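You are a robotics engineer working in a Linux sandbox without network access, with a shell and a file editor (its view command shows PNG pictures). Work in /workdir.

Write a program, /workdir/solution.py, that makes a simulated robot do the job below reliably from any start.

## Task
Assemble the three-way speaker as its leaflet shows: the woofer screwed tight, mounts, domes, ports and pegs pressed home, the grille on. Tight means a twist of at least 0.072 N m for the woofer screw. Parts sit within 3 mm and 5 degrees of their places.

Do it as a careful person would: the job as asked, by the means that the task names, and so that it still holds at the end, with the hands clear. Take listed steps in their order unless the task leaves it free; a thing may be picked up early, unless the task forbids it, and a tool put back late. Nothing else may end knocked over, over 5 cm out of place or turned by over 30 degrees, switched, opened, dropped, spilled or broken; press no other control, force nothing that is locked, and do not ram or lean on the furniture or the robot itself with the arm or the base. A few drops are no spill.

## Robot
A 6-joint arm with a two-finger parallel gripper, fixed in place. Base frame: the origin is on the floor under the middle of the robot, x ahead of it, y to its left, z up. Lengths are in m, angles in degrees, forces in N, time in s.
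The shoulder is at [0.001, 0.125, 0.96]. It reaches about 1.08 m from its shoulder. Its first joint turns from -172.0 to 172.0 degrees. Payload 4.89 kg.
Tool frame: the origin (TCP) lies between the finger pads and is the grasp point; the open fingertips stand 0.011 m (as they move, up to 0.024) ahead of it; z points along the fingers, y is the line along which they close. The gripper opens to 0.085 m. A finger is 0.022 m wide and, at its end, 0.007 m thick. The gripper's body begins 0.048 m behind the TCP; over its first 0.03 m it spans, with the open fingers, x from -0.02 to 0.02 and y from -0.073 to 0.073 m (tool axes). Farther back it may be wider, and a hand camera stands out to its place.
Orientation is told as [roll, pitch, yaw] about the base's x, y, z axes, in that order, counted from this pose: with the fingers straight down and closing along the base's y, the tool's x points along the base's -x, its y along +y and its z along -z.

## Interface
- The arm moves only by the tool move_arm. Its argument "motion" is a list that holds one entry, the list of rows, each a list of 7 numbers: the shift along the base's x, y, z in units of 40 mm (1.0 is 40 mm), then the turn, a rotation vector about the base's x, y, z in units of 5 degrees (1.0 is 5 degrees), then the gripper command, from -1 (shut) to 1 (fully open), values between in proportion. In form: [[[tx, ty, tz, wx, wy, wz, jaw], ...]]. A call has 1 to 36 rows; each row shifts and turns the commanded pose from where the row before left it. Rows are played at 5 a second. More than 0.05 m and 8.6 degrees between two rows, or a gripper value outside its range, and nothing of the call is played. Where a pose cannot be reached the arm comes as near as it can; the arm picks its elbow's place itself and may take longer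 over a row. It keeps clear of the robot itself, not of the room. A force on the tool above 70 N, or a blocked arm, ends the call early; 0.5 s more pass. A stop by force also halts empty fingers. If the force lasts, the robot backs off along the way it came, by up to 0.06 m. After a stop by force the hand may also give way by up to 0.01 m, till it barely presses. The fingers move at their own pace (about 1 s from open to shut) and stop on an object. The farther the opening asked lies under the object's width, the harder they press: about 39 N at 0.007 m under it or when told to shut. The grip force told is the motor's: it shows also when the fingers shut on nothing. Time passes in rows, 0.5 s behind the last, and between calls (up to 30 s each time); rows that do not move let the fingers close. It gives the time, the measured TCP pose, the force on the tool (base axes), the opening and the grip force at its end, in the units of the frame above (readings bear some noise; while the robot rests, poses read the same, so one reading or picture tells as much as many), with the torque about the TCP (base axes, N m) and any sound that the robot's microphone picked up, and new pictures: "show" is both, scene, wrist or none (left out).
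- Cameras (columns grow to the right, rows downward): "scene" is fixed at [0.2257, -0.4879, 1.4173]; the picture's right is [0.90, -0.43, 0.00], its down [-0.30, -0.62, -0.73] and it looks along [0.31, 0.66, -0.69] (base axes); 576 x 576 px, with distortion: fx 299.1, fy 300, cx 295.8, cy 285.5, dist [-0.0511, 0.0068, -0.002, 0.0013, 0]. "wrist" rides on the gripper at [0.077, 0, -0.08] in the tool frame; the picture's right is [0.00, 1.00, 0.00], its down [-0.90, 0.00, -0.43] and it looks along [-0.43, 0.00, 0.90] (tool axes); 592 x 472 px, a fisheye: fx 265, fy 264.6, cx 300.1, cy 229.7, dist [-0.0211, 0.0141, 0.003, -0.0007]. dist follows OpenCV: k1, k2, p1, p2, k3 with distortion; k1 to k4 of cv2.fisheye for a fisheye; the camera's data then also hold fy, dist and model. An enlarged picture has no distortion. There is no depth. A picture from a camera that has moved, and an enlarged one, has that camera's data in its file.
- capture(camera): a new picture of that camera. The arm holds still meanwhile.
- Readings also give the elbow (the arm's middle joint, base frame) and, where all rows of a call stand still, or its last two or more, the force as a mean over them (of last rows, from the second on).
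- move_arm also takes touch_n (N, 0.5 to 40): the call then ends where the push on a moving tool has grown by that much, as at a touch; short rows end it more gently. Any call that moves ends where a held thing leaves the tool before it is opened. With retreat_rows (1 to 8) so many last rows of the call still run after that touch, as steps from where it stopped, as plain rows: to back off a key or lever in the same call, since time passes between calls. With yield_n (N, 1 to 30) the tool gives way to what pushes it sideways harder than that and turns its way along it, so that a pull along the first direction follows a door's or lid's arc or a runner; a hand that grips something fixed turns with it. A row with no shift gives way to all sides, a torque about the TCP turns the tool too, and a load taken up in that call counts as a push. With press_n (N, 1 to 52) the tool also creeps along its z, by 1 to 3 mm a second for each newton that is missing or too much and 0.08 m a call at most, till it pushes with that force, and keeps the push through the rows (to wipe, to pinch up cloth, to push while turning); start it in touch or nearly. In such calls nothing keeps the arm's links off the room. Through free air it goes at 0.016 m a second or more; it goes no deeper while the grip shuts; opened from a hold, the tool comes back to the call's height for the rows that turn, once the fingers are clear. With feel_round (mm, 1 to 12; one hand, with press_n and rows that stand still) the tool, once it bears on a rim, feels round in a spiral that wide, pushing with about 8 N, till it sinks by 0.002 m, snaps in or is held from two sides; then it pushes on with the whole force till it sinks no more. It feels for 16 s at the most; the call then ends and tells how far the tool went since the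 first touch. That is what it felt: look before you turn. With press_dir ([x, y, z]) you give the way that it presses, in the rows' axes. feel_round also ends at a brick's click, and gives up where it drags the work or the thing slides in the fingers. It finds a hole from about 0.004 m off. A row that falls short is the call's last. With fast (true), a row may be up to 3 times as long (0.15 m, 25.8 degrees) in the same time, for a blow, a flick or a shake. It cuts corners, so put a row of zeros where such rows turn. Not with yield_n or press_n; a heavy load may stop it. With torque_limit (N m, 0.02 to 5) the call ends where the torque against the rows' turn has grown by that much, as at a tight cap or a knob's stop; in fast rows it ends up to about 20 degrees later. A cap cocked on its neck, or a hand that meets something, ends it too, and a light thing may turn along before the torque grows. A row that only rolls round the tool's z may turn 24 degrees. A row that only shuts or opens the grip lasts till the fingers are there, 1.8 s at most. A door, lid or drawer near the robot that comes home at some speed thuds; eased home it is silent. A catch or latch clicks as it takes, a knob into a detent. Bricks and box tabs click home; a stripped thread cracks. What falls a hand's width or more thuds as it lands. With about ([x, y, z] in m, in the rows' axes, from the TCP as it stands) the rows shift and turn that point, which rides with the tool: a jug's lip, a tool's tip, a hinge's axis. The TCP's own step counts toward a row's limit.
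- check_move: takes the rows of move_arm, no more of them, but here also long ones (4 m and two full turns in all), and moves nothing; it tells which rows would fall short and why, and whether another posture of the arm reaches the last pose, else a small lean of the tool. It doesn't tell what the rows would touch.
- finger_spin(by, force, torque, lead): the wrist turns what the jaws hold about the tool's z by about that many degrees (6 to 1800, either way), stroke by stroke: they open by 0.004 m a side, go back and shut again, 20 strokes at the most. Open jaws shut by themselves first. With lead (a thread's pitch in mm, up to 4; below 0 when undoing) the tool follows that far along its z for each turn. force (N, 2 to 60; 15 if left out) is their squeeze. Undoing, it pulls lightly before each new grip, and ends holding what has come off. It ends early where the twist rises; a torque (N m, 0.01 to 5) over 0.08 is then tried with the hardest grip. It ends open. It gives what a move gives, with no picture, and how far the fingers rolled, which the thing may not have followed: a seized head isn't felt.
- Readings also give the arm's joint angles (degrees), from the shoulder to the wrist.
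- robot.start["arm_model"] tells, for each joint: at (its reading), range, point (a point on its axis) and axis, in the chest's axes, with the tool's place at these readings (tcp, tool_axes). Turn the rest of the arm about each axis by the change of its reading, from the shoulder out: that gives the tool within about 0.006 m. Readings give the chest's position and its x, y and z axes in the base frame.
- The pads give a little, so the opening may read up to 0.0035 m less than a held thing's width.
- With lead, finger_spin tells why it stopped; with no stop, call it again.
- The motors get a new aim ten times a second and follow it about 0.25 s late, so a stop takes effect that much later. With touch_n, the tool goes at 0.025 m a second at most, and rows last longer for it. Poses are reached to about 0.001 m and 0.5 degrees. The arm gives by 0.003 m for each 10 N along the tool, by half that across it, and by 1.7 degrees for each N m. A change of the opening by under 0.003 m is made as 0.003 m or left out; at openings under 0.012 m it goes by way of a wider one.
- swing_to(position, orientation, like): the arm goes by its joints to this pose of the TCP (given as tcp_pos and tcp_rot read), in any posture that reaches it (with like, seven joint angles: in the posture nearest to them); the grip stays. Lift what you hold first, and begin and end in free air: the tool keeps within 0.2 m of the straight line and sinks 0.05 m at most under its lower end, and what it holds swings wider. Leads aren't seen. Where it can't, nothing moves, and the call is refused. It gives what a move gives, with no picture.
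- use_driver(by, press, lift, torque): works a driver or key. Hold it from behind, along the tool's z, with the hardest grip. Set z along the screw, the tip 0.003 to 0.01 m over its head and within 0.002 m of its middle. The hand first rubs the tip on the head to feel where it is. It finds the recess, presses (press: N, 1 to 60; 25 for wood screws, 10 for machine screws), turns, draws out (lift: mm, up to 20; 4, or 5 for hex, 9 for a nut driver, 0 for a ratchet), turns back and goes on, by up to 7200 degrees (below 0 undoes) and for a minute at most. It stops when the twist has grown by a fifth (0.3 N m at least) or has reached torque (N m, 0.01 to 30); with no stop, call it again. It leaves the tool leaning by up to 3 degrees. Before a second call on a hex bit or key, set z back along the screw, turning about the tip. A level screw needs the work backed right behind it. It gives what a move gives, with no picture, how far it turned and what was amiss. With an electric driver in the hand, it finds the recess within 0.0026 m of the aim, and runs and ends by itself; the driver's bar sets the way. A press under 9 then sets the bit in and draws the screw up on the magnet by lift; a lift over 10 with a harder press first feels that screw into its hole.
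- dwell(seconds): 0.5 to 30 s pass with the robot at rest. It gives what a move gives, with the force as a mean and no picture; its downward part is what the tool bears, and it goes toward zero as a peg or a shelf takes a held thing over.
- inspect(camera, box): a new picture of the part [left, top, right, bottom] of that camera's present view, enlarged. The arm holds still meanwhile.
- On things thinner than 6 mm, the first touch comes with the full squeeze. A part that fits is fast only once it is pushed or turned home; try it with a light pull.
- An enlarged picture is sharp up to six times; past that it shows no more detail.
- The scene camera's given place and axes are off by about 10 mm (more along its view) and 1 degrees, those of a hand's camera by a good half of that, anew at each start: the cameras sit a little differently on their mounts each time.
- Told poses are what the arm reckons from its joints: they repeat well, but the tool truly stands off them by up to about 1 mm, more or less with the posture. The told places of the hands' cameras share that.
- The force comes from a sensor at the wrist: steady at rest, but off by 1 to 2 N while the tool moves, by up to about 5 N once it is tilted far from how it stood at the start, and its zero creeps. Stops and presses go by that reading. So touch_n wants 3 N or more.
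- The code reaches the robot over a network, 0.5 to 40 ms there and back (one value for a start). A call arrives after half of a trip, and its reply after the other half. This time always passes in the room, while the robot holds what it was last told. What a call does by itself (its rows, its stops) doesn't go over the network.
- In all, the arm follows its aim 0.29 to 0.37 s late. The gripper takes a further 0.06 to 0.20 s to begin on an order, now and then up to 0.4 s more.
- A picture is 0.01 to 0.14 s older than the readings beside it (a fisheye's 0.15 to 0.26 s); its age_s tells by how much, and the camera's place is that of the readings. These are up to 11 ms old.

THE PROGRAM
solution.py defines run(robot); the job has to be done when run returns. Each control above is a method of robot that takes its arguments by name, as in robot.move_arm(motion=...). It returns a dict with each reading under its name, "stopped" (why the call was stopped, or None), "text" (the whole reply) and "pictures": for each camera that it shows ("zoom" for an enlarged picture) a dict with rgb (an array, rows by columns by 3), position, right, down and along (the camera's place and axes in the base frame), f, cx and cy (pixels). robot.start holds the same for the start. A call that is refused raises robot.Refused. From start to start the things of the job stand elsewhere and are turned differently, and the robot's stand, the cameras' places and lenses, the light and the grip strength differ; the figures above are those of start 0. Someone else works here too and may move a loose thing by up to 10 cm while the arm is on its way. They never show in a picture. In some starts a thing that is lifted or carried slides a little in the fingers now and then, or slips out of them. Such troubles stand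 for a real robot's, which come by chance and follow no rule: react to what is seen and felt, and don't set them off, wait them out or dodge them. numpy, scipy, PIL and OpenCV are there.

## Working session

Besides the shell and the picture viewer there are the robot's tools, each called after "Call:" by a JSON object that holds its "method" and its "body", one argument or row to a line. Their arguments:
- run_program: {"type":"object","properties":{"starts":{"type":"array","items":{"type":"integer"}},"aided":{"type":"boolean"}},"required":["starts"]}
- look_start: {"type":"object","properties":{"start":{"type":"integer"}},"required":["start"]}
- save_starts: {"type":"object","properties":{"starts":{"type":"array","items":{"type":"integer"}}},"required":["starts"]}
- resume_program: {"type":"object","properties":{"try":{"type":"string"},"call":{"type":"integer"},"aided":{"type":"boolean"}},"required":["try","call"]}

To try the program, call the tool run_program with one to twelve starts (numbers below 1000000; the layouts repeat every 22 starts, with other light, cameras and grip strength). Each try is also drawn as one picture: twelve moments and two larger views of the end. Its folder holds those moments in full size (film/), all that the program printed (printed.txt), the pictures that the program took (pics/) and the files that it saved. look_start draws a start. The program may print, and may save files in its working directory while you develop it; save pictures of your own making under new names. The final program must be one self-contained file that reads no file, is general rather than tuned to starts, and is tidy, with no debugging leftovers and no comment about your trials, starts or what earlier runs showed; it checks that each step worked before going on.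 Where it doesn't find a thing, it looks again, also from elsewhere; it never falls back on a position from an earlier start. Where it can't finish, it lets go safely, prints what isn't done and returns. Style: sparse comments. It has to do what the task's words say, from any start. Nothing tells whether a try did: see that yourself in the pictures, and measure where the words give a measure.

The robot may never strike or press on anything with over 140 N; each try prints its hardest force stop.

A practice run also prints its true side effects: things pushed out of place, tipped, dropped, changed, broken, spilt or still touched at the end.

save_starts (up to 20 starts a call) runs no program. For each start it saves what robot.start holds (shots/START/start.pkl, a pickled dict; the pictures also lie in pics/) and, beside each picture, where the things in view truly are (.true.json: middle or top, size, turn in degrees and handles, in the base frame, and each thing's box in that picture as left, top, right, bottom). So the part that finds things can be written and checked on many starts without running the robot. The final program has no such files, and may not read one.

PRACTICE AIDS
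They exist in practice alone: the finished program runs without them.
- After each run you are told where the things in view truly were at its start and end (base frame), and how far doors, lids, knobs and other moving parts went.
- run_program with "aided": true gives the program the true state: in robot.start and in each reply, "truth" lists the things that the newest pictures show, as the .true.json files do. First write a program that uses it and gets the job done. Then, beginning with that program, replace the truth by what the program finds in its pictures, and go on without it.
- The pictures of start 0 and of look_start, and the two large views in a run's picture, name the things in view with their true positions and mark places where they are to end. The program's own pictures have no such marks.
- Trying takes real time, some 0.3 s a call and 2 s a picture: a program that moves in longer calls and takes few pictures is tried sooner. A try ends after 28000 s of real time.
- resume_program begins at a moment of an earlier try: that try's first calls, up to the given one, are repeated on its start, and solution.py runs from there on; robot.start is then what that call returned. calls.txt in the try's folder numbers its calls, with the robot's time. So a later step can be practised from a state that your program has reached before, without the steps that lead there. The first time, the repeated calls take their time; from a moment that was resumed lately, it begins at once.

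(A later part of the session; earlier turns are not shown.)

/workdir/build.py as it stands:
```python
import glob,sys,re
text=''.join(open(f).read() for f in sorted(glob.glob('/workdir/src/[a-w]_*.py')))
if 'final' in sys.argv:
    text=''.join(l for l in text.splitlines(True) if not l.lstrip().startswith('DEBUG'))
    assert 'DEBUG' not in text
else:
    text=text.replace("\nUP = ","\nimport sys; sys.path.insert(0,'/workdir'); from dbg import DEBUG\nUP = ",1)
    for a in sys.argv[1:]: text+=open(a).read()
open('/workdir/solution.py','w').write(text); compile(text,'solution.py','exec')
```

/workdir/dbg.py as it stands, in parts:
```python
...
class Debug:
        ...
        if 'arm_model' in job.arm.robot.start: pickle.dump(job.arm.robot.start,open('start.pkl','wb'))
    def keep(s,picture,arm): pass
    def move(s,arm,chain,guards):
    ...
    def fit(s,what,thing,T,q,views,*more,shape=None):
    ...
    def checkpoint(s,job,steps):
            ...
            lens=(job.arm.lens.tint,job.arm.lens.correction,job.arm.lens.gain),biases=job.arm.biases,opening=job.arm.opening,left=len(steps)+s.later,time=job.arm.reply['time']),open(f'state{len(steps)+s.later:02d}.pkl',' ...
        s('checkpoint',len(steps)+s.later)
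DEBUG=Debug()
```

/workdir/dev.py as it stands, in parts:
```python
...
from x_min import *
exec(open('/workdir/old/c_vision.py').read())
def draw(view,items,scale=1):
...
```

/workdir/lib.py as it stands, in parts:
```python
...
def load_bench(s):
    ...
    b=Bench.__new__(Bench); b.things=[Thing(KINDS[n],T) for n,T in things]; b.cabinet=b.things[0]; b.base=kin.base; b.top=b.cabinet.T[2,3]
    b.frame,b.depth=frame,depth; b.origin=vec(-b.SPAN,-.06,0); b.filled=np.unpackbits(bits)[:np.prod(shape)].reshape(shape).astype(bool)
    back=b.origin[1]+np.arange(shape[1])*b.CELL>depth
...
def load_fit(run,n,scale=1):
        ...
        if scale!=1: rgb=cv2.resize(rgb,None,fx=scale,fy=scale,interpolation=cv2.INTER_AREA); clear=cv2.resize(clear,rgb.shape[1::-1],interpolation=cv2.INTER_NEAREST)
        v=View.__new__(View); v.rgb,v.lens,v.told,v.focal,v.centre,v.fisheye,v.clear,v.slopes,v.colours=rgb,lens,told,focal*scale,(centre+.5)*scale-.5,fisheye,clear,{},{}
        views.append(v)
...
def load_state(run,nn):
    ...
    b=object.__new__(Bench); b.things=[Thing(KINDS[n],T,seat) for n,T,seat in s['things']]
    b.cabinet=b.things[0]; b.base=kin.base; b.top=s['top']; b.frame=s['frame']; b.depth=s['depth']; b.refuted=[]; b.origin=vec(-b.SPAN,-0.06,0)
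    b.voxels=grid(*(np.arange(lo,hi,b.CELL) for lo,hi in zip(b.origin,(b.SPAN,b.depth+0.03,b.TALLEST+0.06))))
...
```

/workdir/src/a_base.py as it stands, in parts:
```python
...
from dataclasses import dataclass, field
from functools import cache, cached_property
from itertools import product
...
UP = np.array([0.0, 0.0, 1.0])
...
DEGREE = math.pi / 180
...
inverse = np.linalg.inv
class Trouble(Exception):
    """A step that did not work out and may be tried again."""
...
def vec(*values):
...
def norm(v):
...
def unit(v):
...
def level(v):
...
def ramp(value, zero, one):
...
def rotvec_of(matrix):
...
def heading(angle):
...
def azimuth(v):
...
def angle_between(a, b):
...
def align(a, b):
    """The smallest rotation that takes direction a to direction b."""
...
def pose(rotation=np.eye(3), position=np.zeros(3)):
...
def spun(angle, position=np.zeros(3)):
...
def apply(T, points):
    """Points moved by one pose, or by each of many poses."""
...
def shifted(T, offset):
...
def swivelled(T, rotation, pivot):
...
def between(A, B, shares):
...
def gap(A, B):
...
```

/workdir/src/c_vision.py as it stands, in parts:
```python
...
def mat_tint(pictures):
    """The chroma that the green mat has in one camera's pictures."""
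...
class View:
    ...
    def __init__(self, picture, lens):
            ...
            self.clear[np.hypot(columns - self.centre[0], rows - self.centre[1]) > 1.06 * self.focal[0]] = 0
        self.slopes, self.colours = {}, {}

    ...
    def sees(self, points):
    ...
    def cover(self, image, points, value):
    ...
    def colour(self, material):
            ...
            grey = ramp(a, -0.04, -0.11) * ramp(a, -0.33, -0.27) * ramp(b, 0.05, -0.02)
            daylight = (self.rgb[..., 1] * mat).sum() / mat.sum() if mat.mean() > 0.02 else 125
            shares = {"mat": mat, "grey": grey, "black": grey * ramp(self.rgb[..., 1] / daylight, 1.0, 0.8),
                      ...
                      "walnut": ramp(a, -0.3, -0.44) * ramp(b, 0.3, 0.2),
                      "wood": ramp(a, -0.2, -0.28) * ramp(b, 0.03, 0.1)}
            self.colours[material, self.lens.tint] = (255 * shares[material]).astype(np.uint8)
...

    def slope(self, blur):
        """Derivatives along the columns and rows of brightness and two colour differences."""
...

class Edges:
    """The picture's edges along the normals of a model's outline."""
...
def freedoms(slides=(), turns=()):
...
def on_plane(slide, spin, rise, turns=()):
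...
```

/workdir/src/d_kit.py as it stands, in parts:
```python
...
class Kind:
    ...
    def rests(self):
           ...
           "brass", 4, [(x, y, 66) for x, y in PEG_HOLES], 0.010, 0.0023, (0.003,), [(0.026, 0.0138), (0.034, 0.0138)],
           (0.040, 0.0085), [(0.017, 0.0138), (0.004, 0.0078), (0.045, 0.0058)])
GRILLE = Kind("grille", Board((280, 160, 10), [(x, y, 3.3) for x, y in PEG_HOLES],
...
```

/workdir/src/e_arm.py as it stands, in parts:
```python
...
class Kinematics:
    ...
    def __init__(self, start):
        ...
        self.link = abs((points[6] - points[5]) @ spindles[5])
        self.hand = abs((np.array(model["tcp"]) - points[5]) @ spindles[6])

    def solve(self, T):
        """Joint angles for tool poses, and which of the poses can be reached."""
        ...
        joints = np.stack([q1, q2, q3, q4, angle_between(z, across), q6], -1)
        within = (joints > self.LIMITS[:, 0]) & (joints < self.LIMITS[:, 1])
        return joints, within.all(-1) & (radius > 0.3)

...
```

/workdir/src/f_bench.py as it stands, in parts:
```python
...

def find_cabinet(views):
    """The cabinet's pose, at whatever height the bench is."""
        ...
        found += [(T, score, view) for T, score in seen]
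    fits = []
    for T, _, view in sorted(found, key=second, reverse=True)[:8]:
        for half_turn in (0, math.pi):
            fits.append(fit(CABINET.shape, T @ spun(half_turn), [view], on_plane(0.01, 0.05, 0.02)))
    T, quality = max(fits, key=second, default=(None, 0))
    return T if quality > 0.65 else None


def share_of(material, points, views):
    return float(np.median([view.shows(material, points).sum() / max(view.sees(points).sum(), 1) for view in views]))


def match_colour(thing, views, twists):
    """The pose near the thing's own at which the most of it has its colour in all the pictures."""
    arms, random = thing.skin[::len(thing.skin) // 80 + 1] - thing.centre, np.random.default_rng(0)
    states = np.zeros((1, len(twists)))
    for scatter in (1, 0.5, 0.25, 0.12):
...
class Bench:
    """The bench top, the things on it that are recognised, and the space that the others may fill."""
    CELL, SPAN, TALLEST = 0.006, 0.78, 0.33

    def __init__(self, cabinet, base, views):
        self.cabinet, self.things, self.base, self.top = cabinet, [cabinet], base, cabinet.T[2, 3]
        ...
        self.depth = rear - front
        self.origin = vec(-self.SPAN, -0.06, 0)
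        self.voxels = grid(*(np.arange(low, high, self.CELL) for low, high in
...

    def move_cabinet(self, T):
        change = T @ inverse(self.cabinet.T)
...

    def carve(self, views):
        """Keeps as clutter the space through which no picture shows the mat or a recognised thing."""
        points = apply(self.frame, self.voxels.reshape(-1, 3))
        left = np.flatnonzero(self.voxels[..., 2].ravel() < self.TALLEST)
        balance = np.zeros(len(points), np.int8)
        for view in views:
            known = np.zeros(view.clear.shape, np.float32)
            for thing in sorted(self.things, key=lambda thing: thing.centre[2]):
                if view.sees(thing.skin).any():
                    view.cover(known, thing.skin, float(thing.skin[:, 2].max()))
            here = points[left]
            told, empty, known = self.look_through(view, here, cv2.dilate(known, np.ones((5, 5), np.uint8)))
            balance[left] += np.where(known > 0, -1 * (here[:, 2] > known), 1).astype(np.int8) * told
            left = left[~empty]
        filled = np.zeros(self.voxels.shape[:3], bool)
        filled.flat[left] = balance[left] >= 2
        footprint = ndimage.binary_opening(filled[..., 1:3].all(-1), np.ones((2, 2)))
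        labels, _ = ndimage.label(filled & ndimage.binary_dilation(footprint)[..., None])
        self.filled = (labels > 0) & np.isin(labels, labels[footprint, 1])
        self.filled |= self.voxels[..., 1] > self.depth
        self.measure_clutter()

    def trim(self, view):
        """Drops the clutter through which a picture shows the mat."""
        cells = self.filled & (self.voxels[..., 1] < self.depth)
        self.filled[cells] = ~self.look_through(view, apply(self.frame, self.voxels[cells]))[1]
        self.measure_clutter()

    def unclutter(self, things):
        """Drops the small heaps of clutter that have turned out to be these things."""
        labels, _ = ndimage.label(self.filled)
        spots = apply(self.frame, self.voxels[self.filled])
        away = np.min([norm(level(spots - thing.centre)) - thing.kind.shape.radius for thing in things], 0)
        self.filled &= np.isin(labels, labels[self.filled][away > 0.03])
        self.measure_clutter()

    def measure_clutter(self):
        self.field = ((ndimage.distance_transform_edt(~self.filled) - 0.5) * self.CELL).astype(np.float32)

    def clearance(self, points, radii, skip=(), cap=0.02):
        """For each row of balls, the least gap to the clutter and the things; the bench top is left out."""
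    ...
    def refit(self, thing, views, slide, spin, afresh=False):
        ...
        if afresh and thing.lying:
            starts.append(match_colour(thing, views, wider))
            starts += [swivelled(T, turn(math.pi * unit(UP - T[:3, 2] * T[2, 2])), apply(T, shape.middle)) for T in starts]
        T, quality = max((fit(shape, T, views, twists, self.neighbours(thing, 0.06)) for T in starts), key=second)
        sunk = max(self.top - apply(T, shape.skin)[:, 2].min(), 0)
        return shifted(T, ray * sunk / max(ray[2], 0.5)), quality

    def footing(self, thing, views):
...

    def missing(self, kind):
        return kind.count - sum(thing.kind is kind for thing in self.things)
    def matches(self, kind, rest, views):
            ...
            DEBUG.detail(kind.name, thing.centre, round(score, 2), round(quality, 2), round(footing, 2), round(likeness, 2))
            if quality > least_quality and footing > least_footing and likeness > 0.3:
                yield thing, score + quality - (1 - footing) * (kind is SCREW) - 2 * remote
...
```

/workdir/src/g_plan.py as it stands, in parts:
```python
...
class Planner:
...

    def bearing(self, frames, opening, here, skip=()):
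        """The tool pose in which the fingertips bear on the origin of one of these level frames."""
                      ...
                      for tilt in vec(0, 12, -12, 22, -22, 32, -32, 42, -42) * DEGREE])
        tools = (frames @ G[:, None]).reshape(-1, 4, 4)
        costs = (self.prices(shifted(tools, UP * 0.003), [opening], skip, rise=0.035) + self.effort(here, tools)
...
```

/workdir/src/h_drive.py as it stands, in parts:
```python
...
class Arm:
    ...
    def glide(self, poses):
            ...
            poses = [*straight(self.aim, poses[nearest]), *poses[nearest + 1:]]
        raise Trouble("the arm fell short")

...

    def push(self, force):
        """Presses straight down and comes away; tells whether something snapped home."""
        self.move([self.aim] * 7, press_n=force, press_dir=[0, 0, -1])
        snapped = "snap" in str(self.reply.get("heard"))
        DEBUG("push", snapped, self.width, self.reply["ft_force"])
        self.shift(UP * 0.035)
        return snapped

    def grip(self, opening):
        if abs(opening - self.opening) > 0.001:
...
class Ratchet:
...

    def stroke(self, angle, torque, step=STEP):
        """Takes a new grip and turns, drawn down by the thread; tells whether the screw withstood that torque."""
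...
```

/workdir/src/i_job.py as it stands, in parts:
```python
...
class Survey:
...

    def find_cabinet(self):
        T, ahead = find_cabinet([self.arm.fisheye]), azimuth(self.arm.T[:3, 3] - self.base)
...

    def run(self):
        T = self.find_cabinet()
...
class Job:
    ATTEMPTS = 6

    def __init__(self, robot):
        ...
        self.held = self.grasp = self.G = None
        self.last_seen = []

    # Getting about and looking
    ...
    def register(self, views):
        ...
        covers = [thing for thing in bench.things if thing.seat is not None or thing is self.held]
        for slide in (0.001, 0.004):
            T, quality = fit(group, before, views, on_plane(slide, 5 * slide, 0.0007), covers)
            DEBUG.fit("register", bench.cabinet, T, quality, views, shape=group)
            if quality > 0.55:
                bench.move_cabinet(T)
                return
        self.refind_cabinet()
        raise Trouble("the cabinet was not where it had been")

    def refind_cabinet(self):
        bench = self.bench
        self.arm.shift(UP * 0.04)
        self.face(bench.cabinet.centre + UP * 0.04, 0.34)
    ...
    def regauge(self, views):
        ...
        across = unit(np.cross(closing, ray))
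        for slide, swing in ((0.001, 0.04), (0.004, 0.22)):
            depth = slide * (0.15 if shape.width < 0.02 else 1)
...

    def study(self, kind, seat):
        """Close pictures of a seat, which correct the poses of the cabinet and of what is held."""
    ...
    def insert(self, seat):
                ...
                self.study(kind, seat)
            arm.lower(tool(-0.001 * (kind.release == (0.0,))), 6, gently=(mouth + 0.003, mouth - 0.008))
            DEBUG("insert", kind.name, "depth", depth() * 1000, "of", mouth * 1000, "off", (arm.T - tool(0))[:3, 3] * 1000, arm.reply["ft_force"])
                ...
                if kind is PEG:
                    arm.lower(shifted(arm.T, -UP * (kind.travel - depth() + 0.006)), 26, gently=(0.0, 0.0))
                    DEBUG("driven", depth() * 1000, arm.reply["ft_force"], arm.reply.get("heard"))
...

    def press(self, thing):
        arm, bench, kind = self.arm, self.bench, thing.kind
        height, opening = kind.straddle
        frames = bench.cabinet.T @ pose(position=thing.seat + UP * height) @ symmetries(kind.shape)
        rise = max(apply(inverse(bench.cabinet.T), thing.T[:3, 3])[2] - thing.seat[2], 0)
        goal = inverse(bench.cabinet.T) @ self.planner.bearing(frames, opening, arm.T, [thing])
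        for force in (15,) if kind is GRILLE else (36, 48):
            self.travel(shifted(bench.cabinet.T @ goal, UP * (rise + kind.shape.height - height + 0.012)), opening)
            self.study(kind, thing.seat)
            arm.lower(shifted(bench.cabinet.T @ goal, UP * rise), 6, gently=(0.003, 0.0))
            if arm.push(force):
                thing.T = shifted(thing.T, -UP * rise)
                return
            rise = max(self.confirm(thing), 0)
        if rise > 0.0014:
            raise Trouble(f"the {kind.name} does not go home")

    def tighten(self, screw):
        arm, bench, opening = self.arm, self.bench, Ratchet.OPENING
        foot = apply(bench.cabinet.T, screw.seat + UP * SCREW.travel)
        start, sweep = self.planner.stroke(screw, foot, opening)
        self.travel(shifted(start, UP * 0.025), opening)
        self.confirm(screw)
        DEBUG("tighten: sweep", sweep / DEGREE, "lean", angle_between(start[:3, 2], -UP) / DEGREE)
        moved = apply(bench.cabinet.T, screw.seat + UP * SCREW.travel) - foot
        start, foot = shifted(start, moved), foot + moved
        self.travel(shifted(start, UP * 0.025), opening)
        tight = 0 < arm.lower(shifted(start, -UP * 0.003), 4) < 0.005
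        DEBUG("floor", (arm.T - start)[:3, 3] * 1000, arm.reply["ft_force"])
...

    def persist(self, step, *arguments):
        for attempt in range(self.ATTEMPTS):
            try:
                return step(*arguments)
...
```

View /workdir/v/a.png

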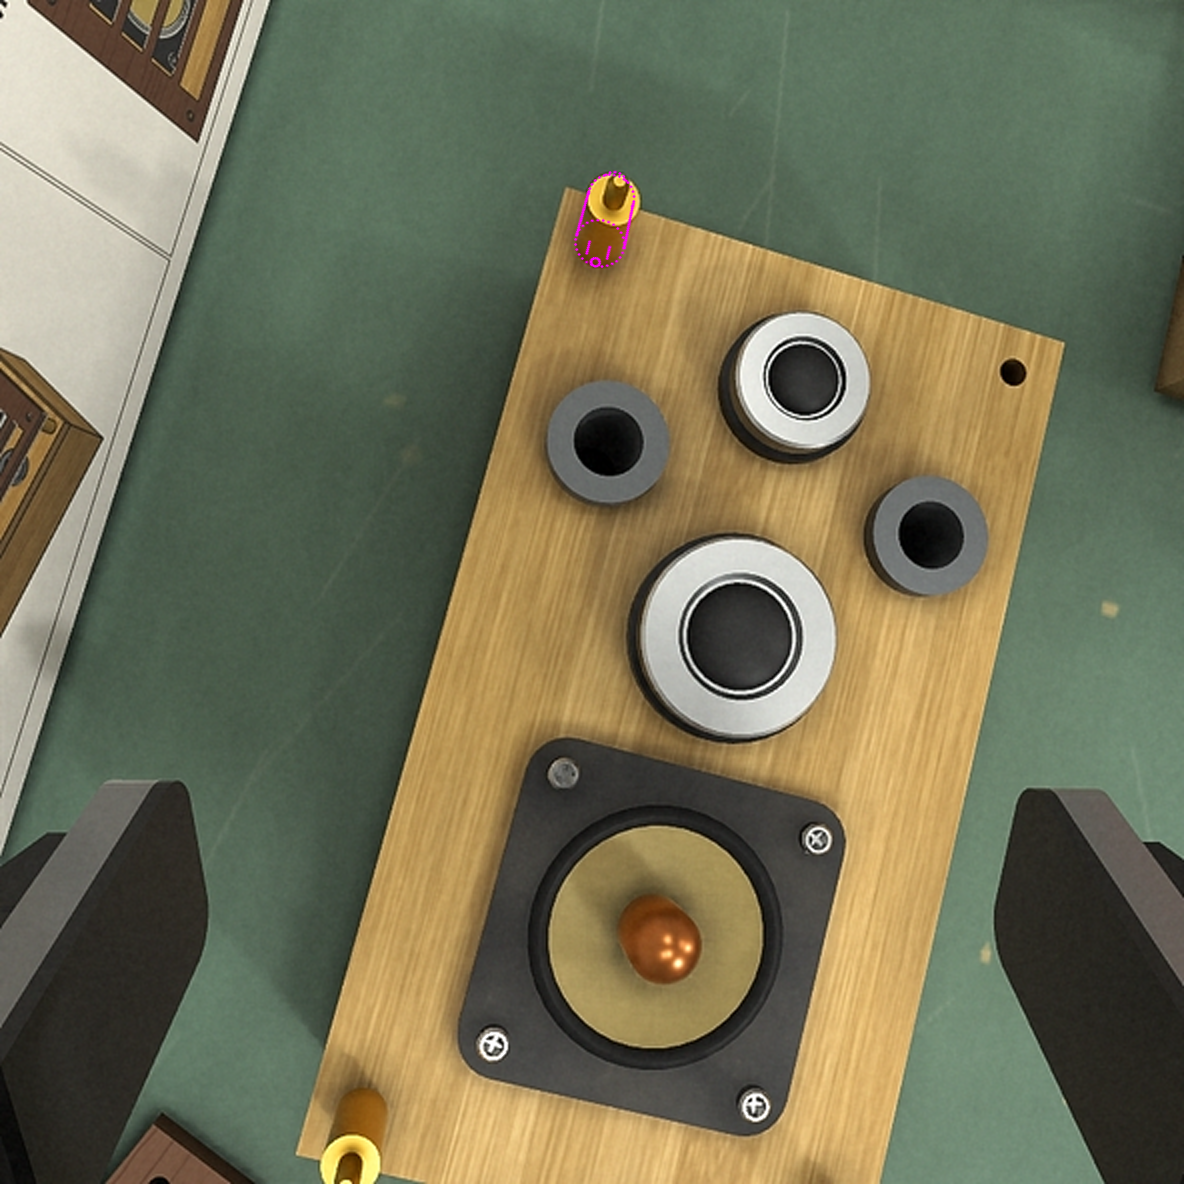

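```bash
cd /workdir && cat > x1.py <<'E'
import pickle
kin=arm.kinematics; out=[]
base=vec(30,25,70,0,90,0)*DEGREE
for q4 in (45,95,140):
  for q6 in range(-165,166,30):
    for end in (168,12):
        q0=base.copy(); q0[3]=q4*DEGREE
        if end==168 and q6==-165:
            arm.shift(UP*0.05); arm.glide(kin.path([arm.T,kin.forward(q0)]))
        q1=q0.copy(); q1[5]=q6*DEGREE; q2=q1.copy(); q2[4]=end*DEGREE; qa=q1.copy(); qa[4]=(90+np.sign(end-90)*30)*DEGREE
        Q=np.vstack([np.linspace(q0,q1,9)[1:],np.linspace(q1,qa,3)[1:],np.linspace(qa,q2,17)[1:]])
        chain=np.array([arm.aim,*kin.forward(Q)])
        turns=rotvec_of(chain[1:,:3,:3]@np.swapaxes(chain[:-1,:3,:3],1,2))
        rows=np.column_stack([np.diff(chain[:,:3,3],axis=0)/0.04,turns/(5*DEGREE),np.ones(len(turns))])
        try: r=robot.check_move(motion=[rows.round(5).tolist()]); text=r['text']
        except robot.Refused as e: text='REFUSED '+str(e)
        out.append((q4,q6,end,Q/DEGREE,text))
pickle.dump(out,open('sweep.pkl','wb'))
E
python3 resume.py 031_start45 19 : x1.py
```

```text
['108 348.7 s move_arm', '109 348.7 s inspect'] 348.7
```

Call:
{"method": "resume_program", "body": {
  "try": "031_start45",
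  "call": 109
}}

```text
start 45: the program ran to its end; ended at 366 s after 79 calls; force stops 0; side effects: none; picture: runs/034_start45/film.png
truly, at the start (base frame, m): three-way cabinet middle [0.752, 0.474, 0.758], turned 137.0 degrees; square woofer middle [1.019, 0.371, 0.753], turned 147.0 degrees; slatted grille middle [0.511, 0.683, 0.725], turned -41.0 degrees; midrange mount middle [0.548, 0.387, 0.74], turned 99.0 degrees; dome midrange middle [0.946, 0.244, 0.739], turned -128.0 degrees; tweeter mount middle [0.663, 0.355, 0.735], turned -49.0 degrees; dome tweeter middle [0.875, 0.086, 0.734], turned -113.0 degrees; bass port middle [0.619, 0.242, 0.736], turned 142.0 degrees; bass port middle [0.848, 0.285, 0.736], turned 117.0 degrees; grille peg middle [0.516, 0.68, 0.737], turned -155.0 degrees; grille peg middle [0.584, 0.705, 0.737], turned -146.0 degrees; grille peg middle [0.615, 0.392, 0.727], turned -149.0 degrees; grille peg middle [0.651, 0.291, 0.727], turned 68.0 degrees; peg block middle [0.424, 0.537, 0.73], turned -45.0 degrees
truly, at the end (base frame, m): three-way cabinet middle [0.752, 0.474, 0.758], turned 137.0 degrees; square woofer middle [0.797, 0.432, 0.785], turned 137.0 degrees; slatted grille middle [0.511, 0.683, 0.725], turned -41.0 degrees; woofer screw middle [0.977, 0.188, 0.723], turned -41.0 degrees; woofer screw middle [0.85, 0.202, 0.723], turned -73.0 degrees; midrange mount middle [0.548, 0.387, 0.74], turned 99.0 degrees; dome midrange middle [0.946, 0.244, 0.739], turned -128.0 degrees; tweeter mount middle [0.663, 0.355, 0.735], turned -49.0 degrees; dome tweeter middle [0.875, 0.086, 0.734], turned -113.0 degrees; bass port middle [0.619, 0.242, 0.736], turned 142.0 degrees; bass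 port middle [0.848, 0.285, 0.736], turned 117.0 degrees; grille peg middle [0.516, 0.68, 0.737], turned -155.0 degrees; grille peg middle [0.584, 0.705, 0.737], turned -146.0 degrees; grille peg middle [0.615, 0.392, 0.727], turned -149.0 degrees; grille peg middle [0.651, 0.291, 0.727], turned 68.0 degrees
```

```bash
cd /workdir && python3 - <<'E'
import pickle
o=pickle.load(open('runs/034_start45/sweep.pkl','rb'))
for x in o[:4]+o[28:30]: print(x[:3],x[4][:500])
E
```

```text
(45, -165, 168) every row is in reach
(45, -165, 12) every row is in reach
(45, -135, 168) would fall short: row 25, 26 (row 25: the arm would meet the robot's body; short by 0.013 m and 3.0 degrees; no clear posture reaches the last pose from here; it does with the tool turned by [14.0, 5.0, -1.0] degrees about the base axes)
(45, -135, 12) every row is in reach
(95, -105, 168) would fall short: row 23, 24, 25, 26 (row 23: the arm would meet the robot's body; short by 0.011 m and 3.0 degrees; no clear posture reaches the last pose from here; it does with the tool turned by [5.0, -1.0, 14.0] degrees about the base axes)
(95, -105, 12) every row is in reach
```

```bash
cd /workdir && python3 - <<'E'
import pickle,re
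o=pickle.load(open('runs/034_start45/sweep.pkl','rb'))
for end in (168,12):
  for q4 in (45,95,140):
    row=[]
    for a,q6,e,Q,t in o:
        if a==q4 and e==end:
            m=re.search(r'fall short: row (\d+)',t); row.append(f'{q6}:{Q[int(m.group(1))-1][4]:.0f}' if m else f'{q6}:-' if 'every' in t else 'X')
    print(end,q4,' '.join(row))
print(set(re.sub(r'[\d.]+','',t)[:110] for *_,t in o))
E
```

```text
168 45 -165:- -135:165 -105:162 -75:168 -45:- -15:- 15:- 45:165 75:162 105:168 135:- 165:-
168 95 -165:- -135:159 -105:159 -75:168 -45:- -15:- 15:- 45:159 75:159 105:168 135:- 165:-
168 140 -165:- -135:159 -105:156 -75:165 -45:- -15:- 15:- 45:159 75:156 105:165 135:- 165:-
12 45 -165:- -135:- -105:- -75:- -45:- -15:- 15:- 45:- 75:- 105:- 135:- 165:-
12 95 -165:- -135:- -105:- -75:- -45:- -15:- 15:- 45:- 75:- 105:- 135:- 165:-
12 140 -165:- -135:- -105:- -75:- -45:- -15:- 15:- 45:- 75:- 105:- 135:- 165:-
{"would fall short: row , ,  (row : the arm would meet the robot's body; short by  m and  degrees; no clear post", "would fall short: row ,  (row : the arm would meet the robot's body; short by  m and  degrees; no clear postur", "would fall short: row  (row : the arm would meet the robot's body; short by  m and  degrees; no clear posture ", 'every row is in reach', "would fall short: row , , , ,  (row : the arm would meet the robot's body; short by  m and  degrees; no clear ", "would fall short: row , , ,  (row : the arm would meet the robot's body; short by  m and  degrees; no clear po"}
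```

```bash
cd /workdir && free -m; cat /sys/fs/cgroup/memory.max /sys/fs/cgroup/memory.events 2>/dev/null; ps aux --sort=-rss | head -5 | cut -c1-160; tail -3 runs/031_start39/calls.txt; tail -2 runs/031_start39/log.txt | cut -c1-200; wc -c runs/031_start39/printed.txt; ls runs/031_start39 | head -20; ulimit -a | grep -i "mem\|cpu"
```

```text
               total        used        free      shared  buff/cache   available
Mem:            3984         352        3386          13         473        3631
Swap:              0           0           0
USER       PID %CPU %MEM    VSZ   RSS TTY      STAT START   TIME COMMAND
root         1  0.2  0.3  66760 13968 ?        S<Ll Dec24   1:08 /process_api --firecracker-init --addr 0.0.0.0:2024 --max-ws-buffer-size 32768 --block-local-co
agent     7715  0.0  0.1   7112  4240 ?        R    00:28   0:00 ps aux --sort=-rss
agent      446  0.0  0.0   6112  3596 ?        Ss   Dec24   0:00 bash /dev/fd/3
59 82.9 s move_arm
60 82.9 s capture
61 82.9 s inspect
  82.9   273    cand peg [1041.  -40.  726.] 0.33 0.04 0.52 0
  82.9   273    cand peg [994. -44. 726.] 0.31 0.08 0.56 0.03
0 runs/031_start39/printed.txt
calls.txt
film
film.png
log.txt
moves.pkl
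pics
printed.txt
solution.py
start.pkl
max locked memory           (kbytes, -l) 8192
max memory size             (kbytes, -m) unlimited
cpu time                   (seconds, -t) unlimited
virtual memory              (kbytes, -v) unlimited
```

```bash
cd /workdir && for r in runs/031_* runs/030_*; do echo $r $(stat -c %y $r/start.pkl | cut -c12-19) $(stat -c %y $r/log.txt | cut -c12-19) $(tail -1 $r/log.txt | cut -c1-14); done
```

```text
runs/031_start24 23:22:38 23:54:48 1728.9 1930
runs/031_start38 23:22:39 23:43:43 1245.5 1265
runs/031_start39 23:22:40 23:27:13 82.9 273
runs/031_start44 23:23:07 23:33:15 443.1 608
runs/031_start45 23:22:40 23:51:34 1650.2 1734
runs/031_start48 23:23:10 23:41:48 1014.1 1119
runs/030_start22 22:49:42 22:55:38 307.5 355
runs/030_start23 22:49:42 22:57:26 462.3 464
runs/030_start26 22:49:41 23:06:45 968.3 1024
runs/030_start36 22:49:43 23:15:03 1428.8 1521 c
```

```bash
cd /workdir && grep "register cabinet q 0.[0-5]" runs/0[23]*/log.txt | sed 's/  */ /g; s/runs.//; s/.log.txt//' | cut -c1-120 | tail -40
```

```text
028_start34:1116.0 830 #92 register cabinet q 0.19 d [-0. 0.03 0.35] rot [-0. -0. -0.01]
028_start34:1116.0 830 #93 register cabinet q 0.35 d [-0.13 -0.5 -0.06] rot [-0. -0. -0.08]
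028_start34:1131.4 849 #99 register cabinet q 0.46 d [-0.09 -0.28 0.31] rot [0. 0. 0.02]
028_start34:1131.4 849 #100 register cabinet q 0.48 d [-0.14 -0.51 0.35] rot [0. 0. 0.08]
028_start34:1146.0 868 #106 register cabinet q 0.06 d [-0.02 0.15 1.35] rot [-0. -0. -0.]
028_start34:1146.0 868 #107 register cabinet q 0.19 d [-2.64 -3. 1.2 ] rot [0. 0. 0.05]
028_start34:1161.3 889 #113 register cabinet q 0.36 d [0.1 0.21 0.11] rot [-0. -0. -0.01]
028_start34:1161.3 889 #114 register cabinet q 0.34 d [0.59 0.2 0.13] rot [-0. -0. -0.08]
028_start34:1176.6 907 #120 register cabinet q 0.41 d [-0.1 -0.3 0.1] rot [0. 0. 0.01]
028_start34:1176.6 907 #121 register cabinet q 0.47 d [-0.21 -1.16 0.12] rot [-0. -0. -0.03]
031_start24: 377.5 593 #43 register cabinet q 0.57 d [ 0.2 -0.7 -0.45] rot [0. 0. 0.06]
031_start24: 491.9 693 #62 register cabinet q 0.59 d [-0.12 0.47 -0.01] rot [ 0. 0. -0.03]
033_start45: 450.9 145 #19 register cabinet q 0.42 d [ 0.04 0.13 -0.03] rot [0. 0. 0.01]
033_start45: 450.9 145 #20 register cabinet q 0.42 d [ 0.08 0.21 -0.01] rot [ 0. 0. -0.03]
```

```bash
cd /workdir && python3 - <<'E'
from sub import *
# insertion of pegs
sub('i_job.py','''            arm.lower(tool(-0.001 * (kind.release == (0.0,))), 6, gently=(mouth + 0.003, mouth - 0.008))''',
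'''            beyond = 0.004 if kind is PEG else 0.001 if kind.release == (0.0,) else 0.0
            arm.lower(tool(-beyond), 6, gently=(mouth + beyond + 0.003, mouth - 0.008))''')
sub('i_job.py','''                    arm.lower(shifted(arm.T, -UP * (kind.travel - depth() + 0.006)), 26, gently=(0.0, 0.0))''',
'''                    arm.lower(shifted(arm.aim, -UP * 0.014), 12, gently=(0.014, 0.0))''')
between('i_job.py','''    def press(self, thing):''','''    def tighten(self''','''    def press(self, thing):
        """Presses a part home with the fingertips; a peg's pin is gripped first, which sets the peg upright."""
        arm, bench, kind = self.arm, self.bench, thing.kind
        height, opening = kind.straddle
        for force in (15, 30) if kind is GRILLE else (36, 48):
            local = inverse(bench.cabinet.T) @ thing.T
            rise, lean = max(local[2, 3] - thing.seat[2], 0), level(local[:3, 2]) * (kind is PEG)
            frames = bench.cabinet.T @ pose(position=thing.seat + UP * height) @ symmetries(kind.shape)
            askew = 60 * np.abs(symmetries(kind.shape)[:, :3, 0] @ lean)
            goal = inverse(bench.cabinet.T) @ self.planner.bearing(frames, opening, arm.T, [thing], askew)
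            self.travel(shifted(bench.cabinet.T @ goal, UP * (rise + kind.shape.height - height + 0.012)), opening)
            self.study(kind, thing.seat)
            arm.lower(shifted(bench.cabinet.T @ goal, UP * (rise + 0.003 * (kind is PEG))), 6, gently=(0.003, 0.0))
            arm.grip(0.0 if kind is PEG else opening)
            snapped = arm.push(force)
            arm.grip(opening)
            arm.shift(UP * 0.035)
            if snapped:
                thing.T = shifted(thing.T, -UP * rise)
                DEBUG.later_look(self, thing)
                return
            rise = self.confirm(thing)
            if rise < 0.0014 and kind is GRILLE:
                return
        if rise > (0.0024 if kind is GRILLE else 0.0014):
            raise Trouble(f"the {kind.name} does not go home")

''')
sub('d_kit.py','(0.040, 0.0085)','(0.040, 0.02)')
between('h_drive.py','''    def push(self, force):''','''    def grip(''','''    def push(self, force):
        """Presses straight down; tells whether something snapped home."""
        self.move([self.aim] * 7, press_n=force, press_dir=[0, 0, -1])
        DEBUG("push", self.reply.get("heard"), self.width, self.reply["ft_force"])
        return "snap" in str(self.reply.get("heard"))

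''')
sub('g_plan.py','''    def bearing(self, frames, opening, here, skip=()):''','''    def bearing(self, frames, opening, here, skip=(), frame_costs=0.0):''')
between('g_plan.py','''        tools = (frames @ G[:, None]).reshape(-1, 4, 4)''','''    def stroke(''','''        tools = frames @ G[:, None]
        costs = (self.prices(shifted(tools, UP * 0.003), [opening], skip, rise=0.035) + self.effort(here, tools)
                 + 3 * angle_between(tools[..., :3, 2], -UP) + frame_costs)
        if not np.isfinite(costs.min()):
            raise Trouble("the fingertips cannot be brought to bear")
        return tools.reshape(-1, 4, 4)[costs.argmin()]

''')
# regauge
between('i_job.py','''        for slide, swing in ((0.001, 0.04)''','''    def study(''','''        fits = []
        for doubt, (slide, swing) in enumerate(((0.001, 0.008), (0.0015, 0.05), (0.004, 0.22))):
            depth = slide * (0.15 if thing.kind is SCREW else 1)
            twists = freedoms([across * slide, ray * depth, closing * 0.0004], [closing * swing, across * 0.02, ray * 0.02])
            T, quality = fit(shape, thing.T, views, twists, self.bench.neighbours(thing), grip)
            DEBUG.fit("regauge", thing, T, quality, views)
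            fits.append((T, quality - 0.06 * doubt))
            if quality > 0.75:
                break
        T, quality = max(fits, key=second)
        if quality < (0.25 if thing.kind is SCREW else 0.4):
            self.park()
            raise Trouble(f"the {thing.kind.name} was not made out in the fingers")
        thing.T, self.G = T, inverse(T) @ tool

''')
# register
between('i_job.py','''        for slide in (0.001, 0.004):
            T, quality = fit(group''','''    def refind_cabinet''','''        for slide in (0.001, 0.004):
            T, quality = fit(group, before, views, on_plane(slide, 5 * slide, 0.0007), covers)
            DEBUG.fit("register", bench.cabinet, T, quality, views, shape=group)
            if quality > 0.55:
                bench.move_cabinet(T)
                return
        if not self.cabinet_checked and (quality < 0.35 or gap(T, before)[0] > 0.0015):
            self.refind_cabinet()
            self.cabinet_checked = gap(bench.cabinet.T, before)[0] < 0.0015
            raise Trouble("the cabinet was not made out")

''')
sub('i_job.py','''        self.last_seen = []
''','''        self.last_seen, self.cabinet_checked = [], False
''')
sub('i_job.py','''    def persist(self, step, *arguments):
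''','''    def persist(self, step, *arguments):
        self.cabinet_checked = False
''')
sub('i_job.py','ATTEMPTS = 6','ATTEMPTS = 12')
# cabinet finding
between('f_bench.py','def find_cabinet(views):','def share_of','''def cabinet_poses(view):
    """(pose, quality) of what may be the cabinet, at whatever height the bench is, best first."""
    seen = [entry for height in np.arange(0.6, 0.9, 0.03)
            for entry in sightings(CABINET, 0, view, lambda spots: np.full(spots.shape[:-1], height))]
    fits = [fit(CABINET.shape, T @ spun(half_turn), [view], on_plane(0.01, 0.05, 0.02))
            for T, _ in sorted(seen, key=second, reverse=True)[:8] for half_turn in (0, math.pi)]
    return sorted(fits, key=second, reverse=True)


''')
between('i_job.py','''    def find_cabinet(self):''','''    def run(self):''','''    def spot_cabinet(self, view):
        self.arm.lens.tint = mat_tint([{"rgb": view.rgb}])
        for guess, quality in cabinet_poses(view)[:3]:
            if quality > 0.4:
                zoom = self.arm.zoom(apply(guess, UP * CABINET.shape.height), 0.2)
                T, quality = max((fit(CABINET.shape, guess @ spun(half_turn), [zoom], on_plane(0.004, 0.02, 0.008))
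                                  for half_turn in (0, math.pi)), key=second)
                if quality > 0.65:
                    return T
        return None

    def find_cabinet(self):
        T, ahead = self.spot_cabinet(self.arm.wide()), azimuth(self.arm.T[:3, 3] - self.base)
        for bearing in ahead + vec(0, 30, -30, 60, -60, 15, -15, 90, -90) * DEGREE:
            way = heading(bearing)
            if T is None and self.visit(self.base + 0.8 * way - 0.2 * UP, 0.5 * UP - 0.28 * way, bearing + math.pi):
                T = self.spot_cabinet(self.arm.wide())
        if T is None:
            raise Trouble("the cabinet was not found")
        return T

''')
sub('c_vision.py','''"wood": ramp(a, -0.2, -0.28) * ramp(b, 0.03, 0.1)}''','''"wood": np.maximum(ramp(a, -0.2, -0.28) * ramp(b, 0.03, 0.1), glare * ramp(b, 0.06, 0.14))}''')
sub('c_vision.py','''            daylight =''','''            glare = ramp(self.rgb[..., 0].astype(np.float32), 235, 248)
            daylight =''')
# memory
between('c_vision.py','''    def slope(self, blur):''','''class Edges''','''    @lru_cache(maxsize=12)
    def slope(self, blur):
        """Derivatives along the columns and rows of brightness and two colour differences."""
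        rgb = cv2.GaussianBlur(self.rgb.astype(np.float32), (0, 0), blur)
        light = rgb.mean(2)
        scale = 260 / (light + 40)
        tones = np.dstack([130 * np.log(light + 40), (rgb[..., 0] - rgb[..., 1]) * scale,
                           (rgb[..., 2] - rgb[..., 1]) * scale * 0.6])
        return [(cv2.Scharr(tones, -1, *order, scale=blur) / 2).astype(np.int16) for order in ((1, 0), (0, 1))]


''')
sub('c_vision.py','self.slopes, self.colours = {}, {}','self.colours = {}')
sub('a_base.py','import cache, cached_property','import cache, cached_property, lru_cache')
between('f_bench.py','''        self.origin = vec(-self.SPAN''','''    def move_cabinet''','''        size = vec(self.SPAN, self.depth + 0.03, self.TALLEST + 0.06) - self.ORIGIN
        self.filled, self.field = np.zeros(np.ceil(size / self.CELL).astype(int), bool), None
        self.refuted = []

    def centres(self, cells):
        """The places of cells of the clutter's grid, given by their flat indices."""
        return apply(self.frame, self.ORIGIN + self.CELL * np.column_stack(np.unravel_index(cells, self.filled.shape)))

''')
sub('f_bench.py','''    CELL, SPAN, TALLEST = 0.006, 0.78, 0.33
''','''    CELL, SPAN, TALLEST = 0.006, 0.78, 0.33
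    ORIGIN = vec(-SPAN, -0.06, 0)
''')
between('f_bench.py','''    def carve(self, views):''','''    def clearance(''','''    def carve(self, views):
        """Keeps as clutter the space through which no picture shows the mat or a recognised thing."""
        filled = np.zeros_like(self.filled)
        filled[..., :round(self.TALLEST / self.CELL)] = True
        balance = np.zeros(filled.shape, np.int8)
        for view in views:
            known = np.zeros(view.clear.shape, np.float32)
            for thing in sorted(self.things, key=lambda thing: thing.centre[2]):
                if view.sees(thing.skin).any():
                    view.cover(known, thing.skin, float(thing.skin[:, 2].max()))
            known = cv2.dilate(known, np.ones((5, 5), np.uint8))
            for cells in np.array_split(np.flatnonzero(filled), filled.sum() // 100000 + 1):
                points = self.centres(cells)
                told, empty, height = self.look_through(view, points, known)
                balance.flat[cells] += np.where(height > 0, -1 * (points[:, 2] > height), 1).astype(np.int8) * told
                filled.flat[cells] = ~empty
        filled &= balance >= 2
        footprint = ndimage.binary_opening(filled[..., 1:3].all(-1), np.ones((2, 2)))
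        labels, _ = ndimage.label(filled & ndimage.binary_dilation(footprint)[..., None])
        self.filled = (labels > 0) & np.isin(labels, labels[footprint, 1])
        self.measure_clutter()

    def trim(self, view):
        """Drops the clutter through which a picture shows the mat."""
        self.filled[self.filled.copy()] = ~self.look_through(view, self.centres(np.flatnonzero(self.filled)))[1]
        self.measure_clutter()

    def unclutter(self, things):
        """Drops the small heaps of clutter that have turned out to be these things."""
        labels, _ = ndimage.label(self.filled)
        spots = self.centres(np.flatnonzero(self.filled))
        away = np.min([norm(level(spots - thing.centre)) - thing.kind.shape.radius for thing in things], 0)
        self.filled &= np.isin(labels, labels[self.filled][away > 0.03])
        self.measure_clutter()

    def measure_clutter(self):
        """Works out the distance to the clutter, and to the wall behind the bench, for every cell."""
        self.filled[:, int((self.depth - self.ORIGIN[1]) / self.CELL) + 1:] = True
        self.field = ((ndimage.distance_transform_edt(~self.filled) - 0.5) * self.CELL).astype(np.float32)

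''')
sub('f_bench.py','self.origin','self.ORIGIN',0)
# perched things may lie between the slats
sub('f_bench.py','''            starts.append(match_colour(thing, views, wider))
''','''            starts.append(match_colour(thing, views, wider))
            if self.perched(thing):
                flat = align(thing.T[:3, 2], level(thing.T[:3, 2]) + UP * thing.kind.rests[0][2, 2])
                low = landing(views[0].eye, thing.centre, self.top + apply(thing.kind.rests[0], shape.middle)[2])
                starts.append(shifted(swivelled(thing.T, flat, thing.centre), low - thing.centre))
''')
sub('f_bench.py','''    def missing(self, kind):''','''    def in_line(self, thing, view):
        """Whether a picture shows a known thing of the same kind just there."""
        ray = unit(thing.centre - view.eye)
        return any(norm(np.cross(other.centre - view.eye, ray)) < 0.4 * thing.kind.shape.radius
                   for other in self.things if other.kind is thing.kind)

    def missing(self, kind):''')
sub('f_bench.py','''            if quality > least_quality and footing > least_footing and likeness > 0.3:''','''            if quality > least_quality and footing > least_footing and likeness > 0.3 and not self.in_line(thing, view):''')
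# postures that the arm refuses
sub('e_arm.py','''        within = (joints > self.LIMITS[:, 0]) & (joints < self.LIMITS[:, 1])
        return joints, within.all(-1) & (radius > 0.3)''','''        within = ((joints > self.LIMITS[:, 0]) & (joints < self.LIMITS[:, 1])).all(-1)
        folded = joints[..., 4] > (142 + 18 * np.sin(q6 - 62 * DEGREE) ** 2) * DEGREE
        for posture in self.refused:
            within &= np.abs(joints - posture).max(-1) > 7 * DEGREE
        return joints, within & ~folded & (radius > 0.3)''')
sub('e_arm.py','''        self.hand = abs((np.array(model["tcp"]) - points[5]) @ spindles[6])
''','''        self.hand = abs((np.array(model["tcp"]) - points[5]) @ spindles[6])
        self.refused = []
''')
sub('h_drive.py','''        raise Trouble("the arm fell short")''','''        self.kinematics.refused.append(self.kinematics.solve(poses[-1])[0])
        raise Trouble("the arm fell short")''')
sub('./dbg.py','''    def keep(s''','''    def later_look(s,job,thing):
        if thing.kind.name=='peg': s('peg after snap'); job.sight(thing)
    def keep(s''')
sub('./dbg.py','''        s('checkpoint',len(steps)+s.later)''','''        import resource; s('checkpoint',len(steps)+s.later,'cpu',round(time.process_time()),'MB',resource.getrusage(0).ru_maxrss//1024)''')
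E
sed -i 's/b.origin=vec(-b.SPAN,-0.06,0)//; s/; *b.origin=vec(-b.SPAN,-.06,0)//; /b.voxels=grid/d; s/b.origin/b.ORIGIN/g' lib.py resume.py; sed -i 's/v.slopes,v.colours=/v.colours=/; s/clear,{},{}/clear,{}/' lib.py; grep -n "refuted\|voxels\|ORIGIN" lib.py resume.py | cut -c1-200
```

```text
lib.py:30:    back=b.ORIGIN[1]+np.arange(shape[1])*b.CELL>depth
lib.py:52:    b.cabinet=b.things[0]; b.base=kin.base; b.top=s['top']; b.frame=s['frame']; b.depth=s['depth']; b.refuted=[]; 
resume.py:24:    b.cabinet=b.things[0]; b.base=arm.kinematics.base; b.top=s['top']; b.frame=s['frame']; b.depth=s['depth']; b.refuted=[]
```

```bash
cd /workdir && wc -l src/* && cat build.py && cat t54.py && cat t33.py
```

```text
      0 src/__pycache__
    131 src/a_base.py
    176 src/b_shapes.py
    232 src/c_vision.py
    102 src/d_kit.py
    117 src/e_arm.py
    316 src/f_bench.py
    319 src/g_plan.py
    152 src/h_drive.py
    544 src/i_job.py
   2089 totalwc: src/__pycache__: Is a directory
```

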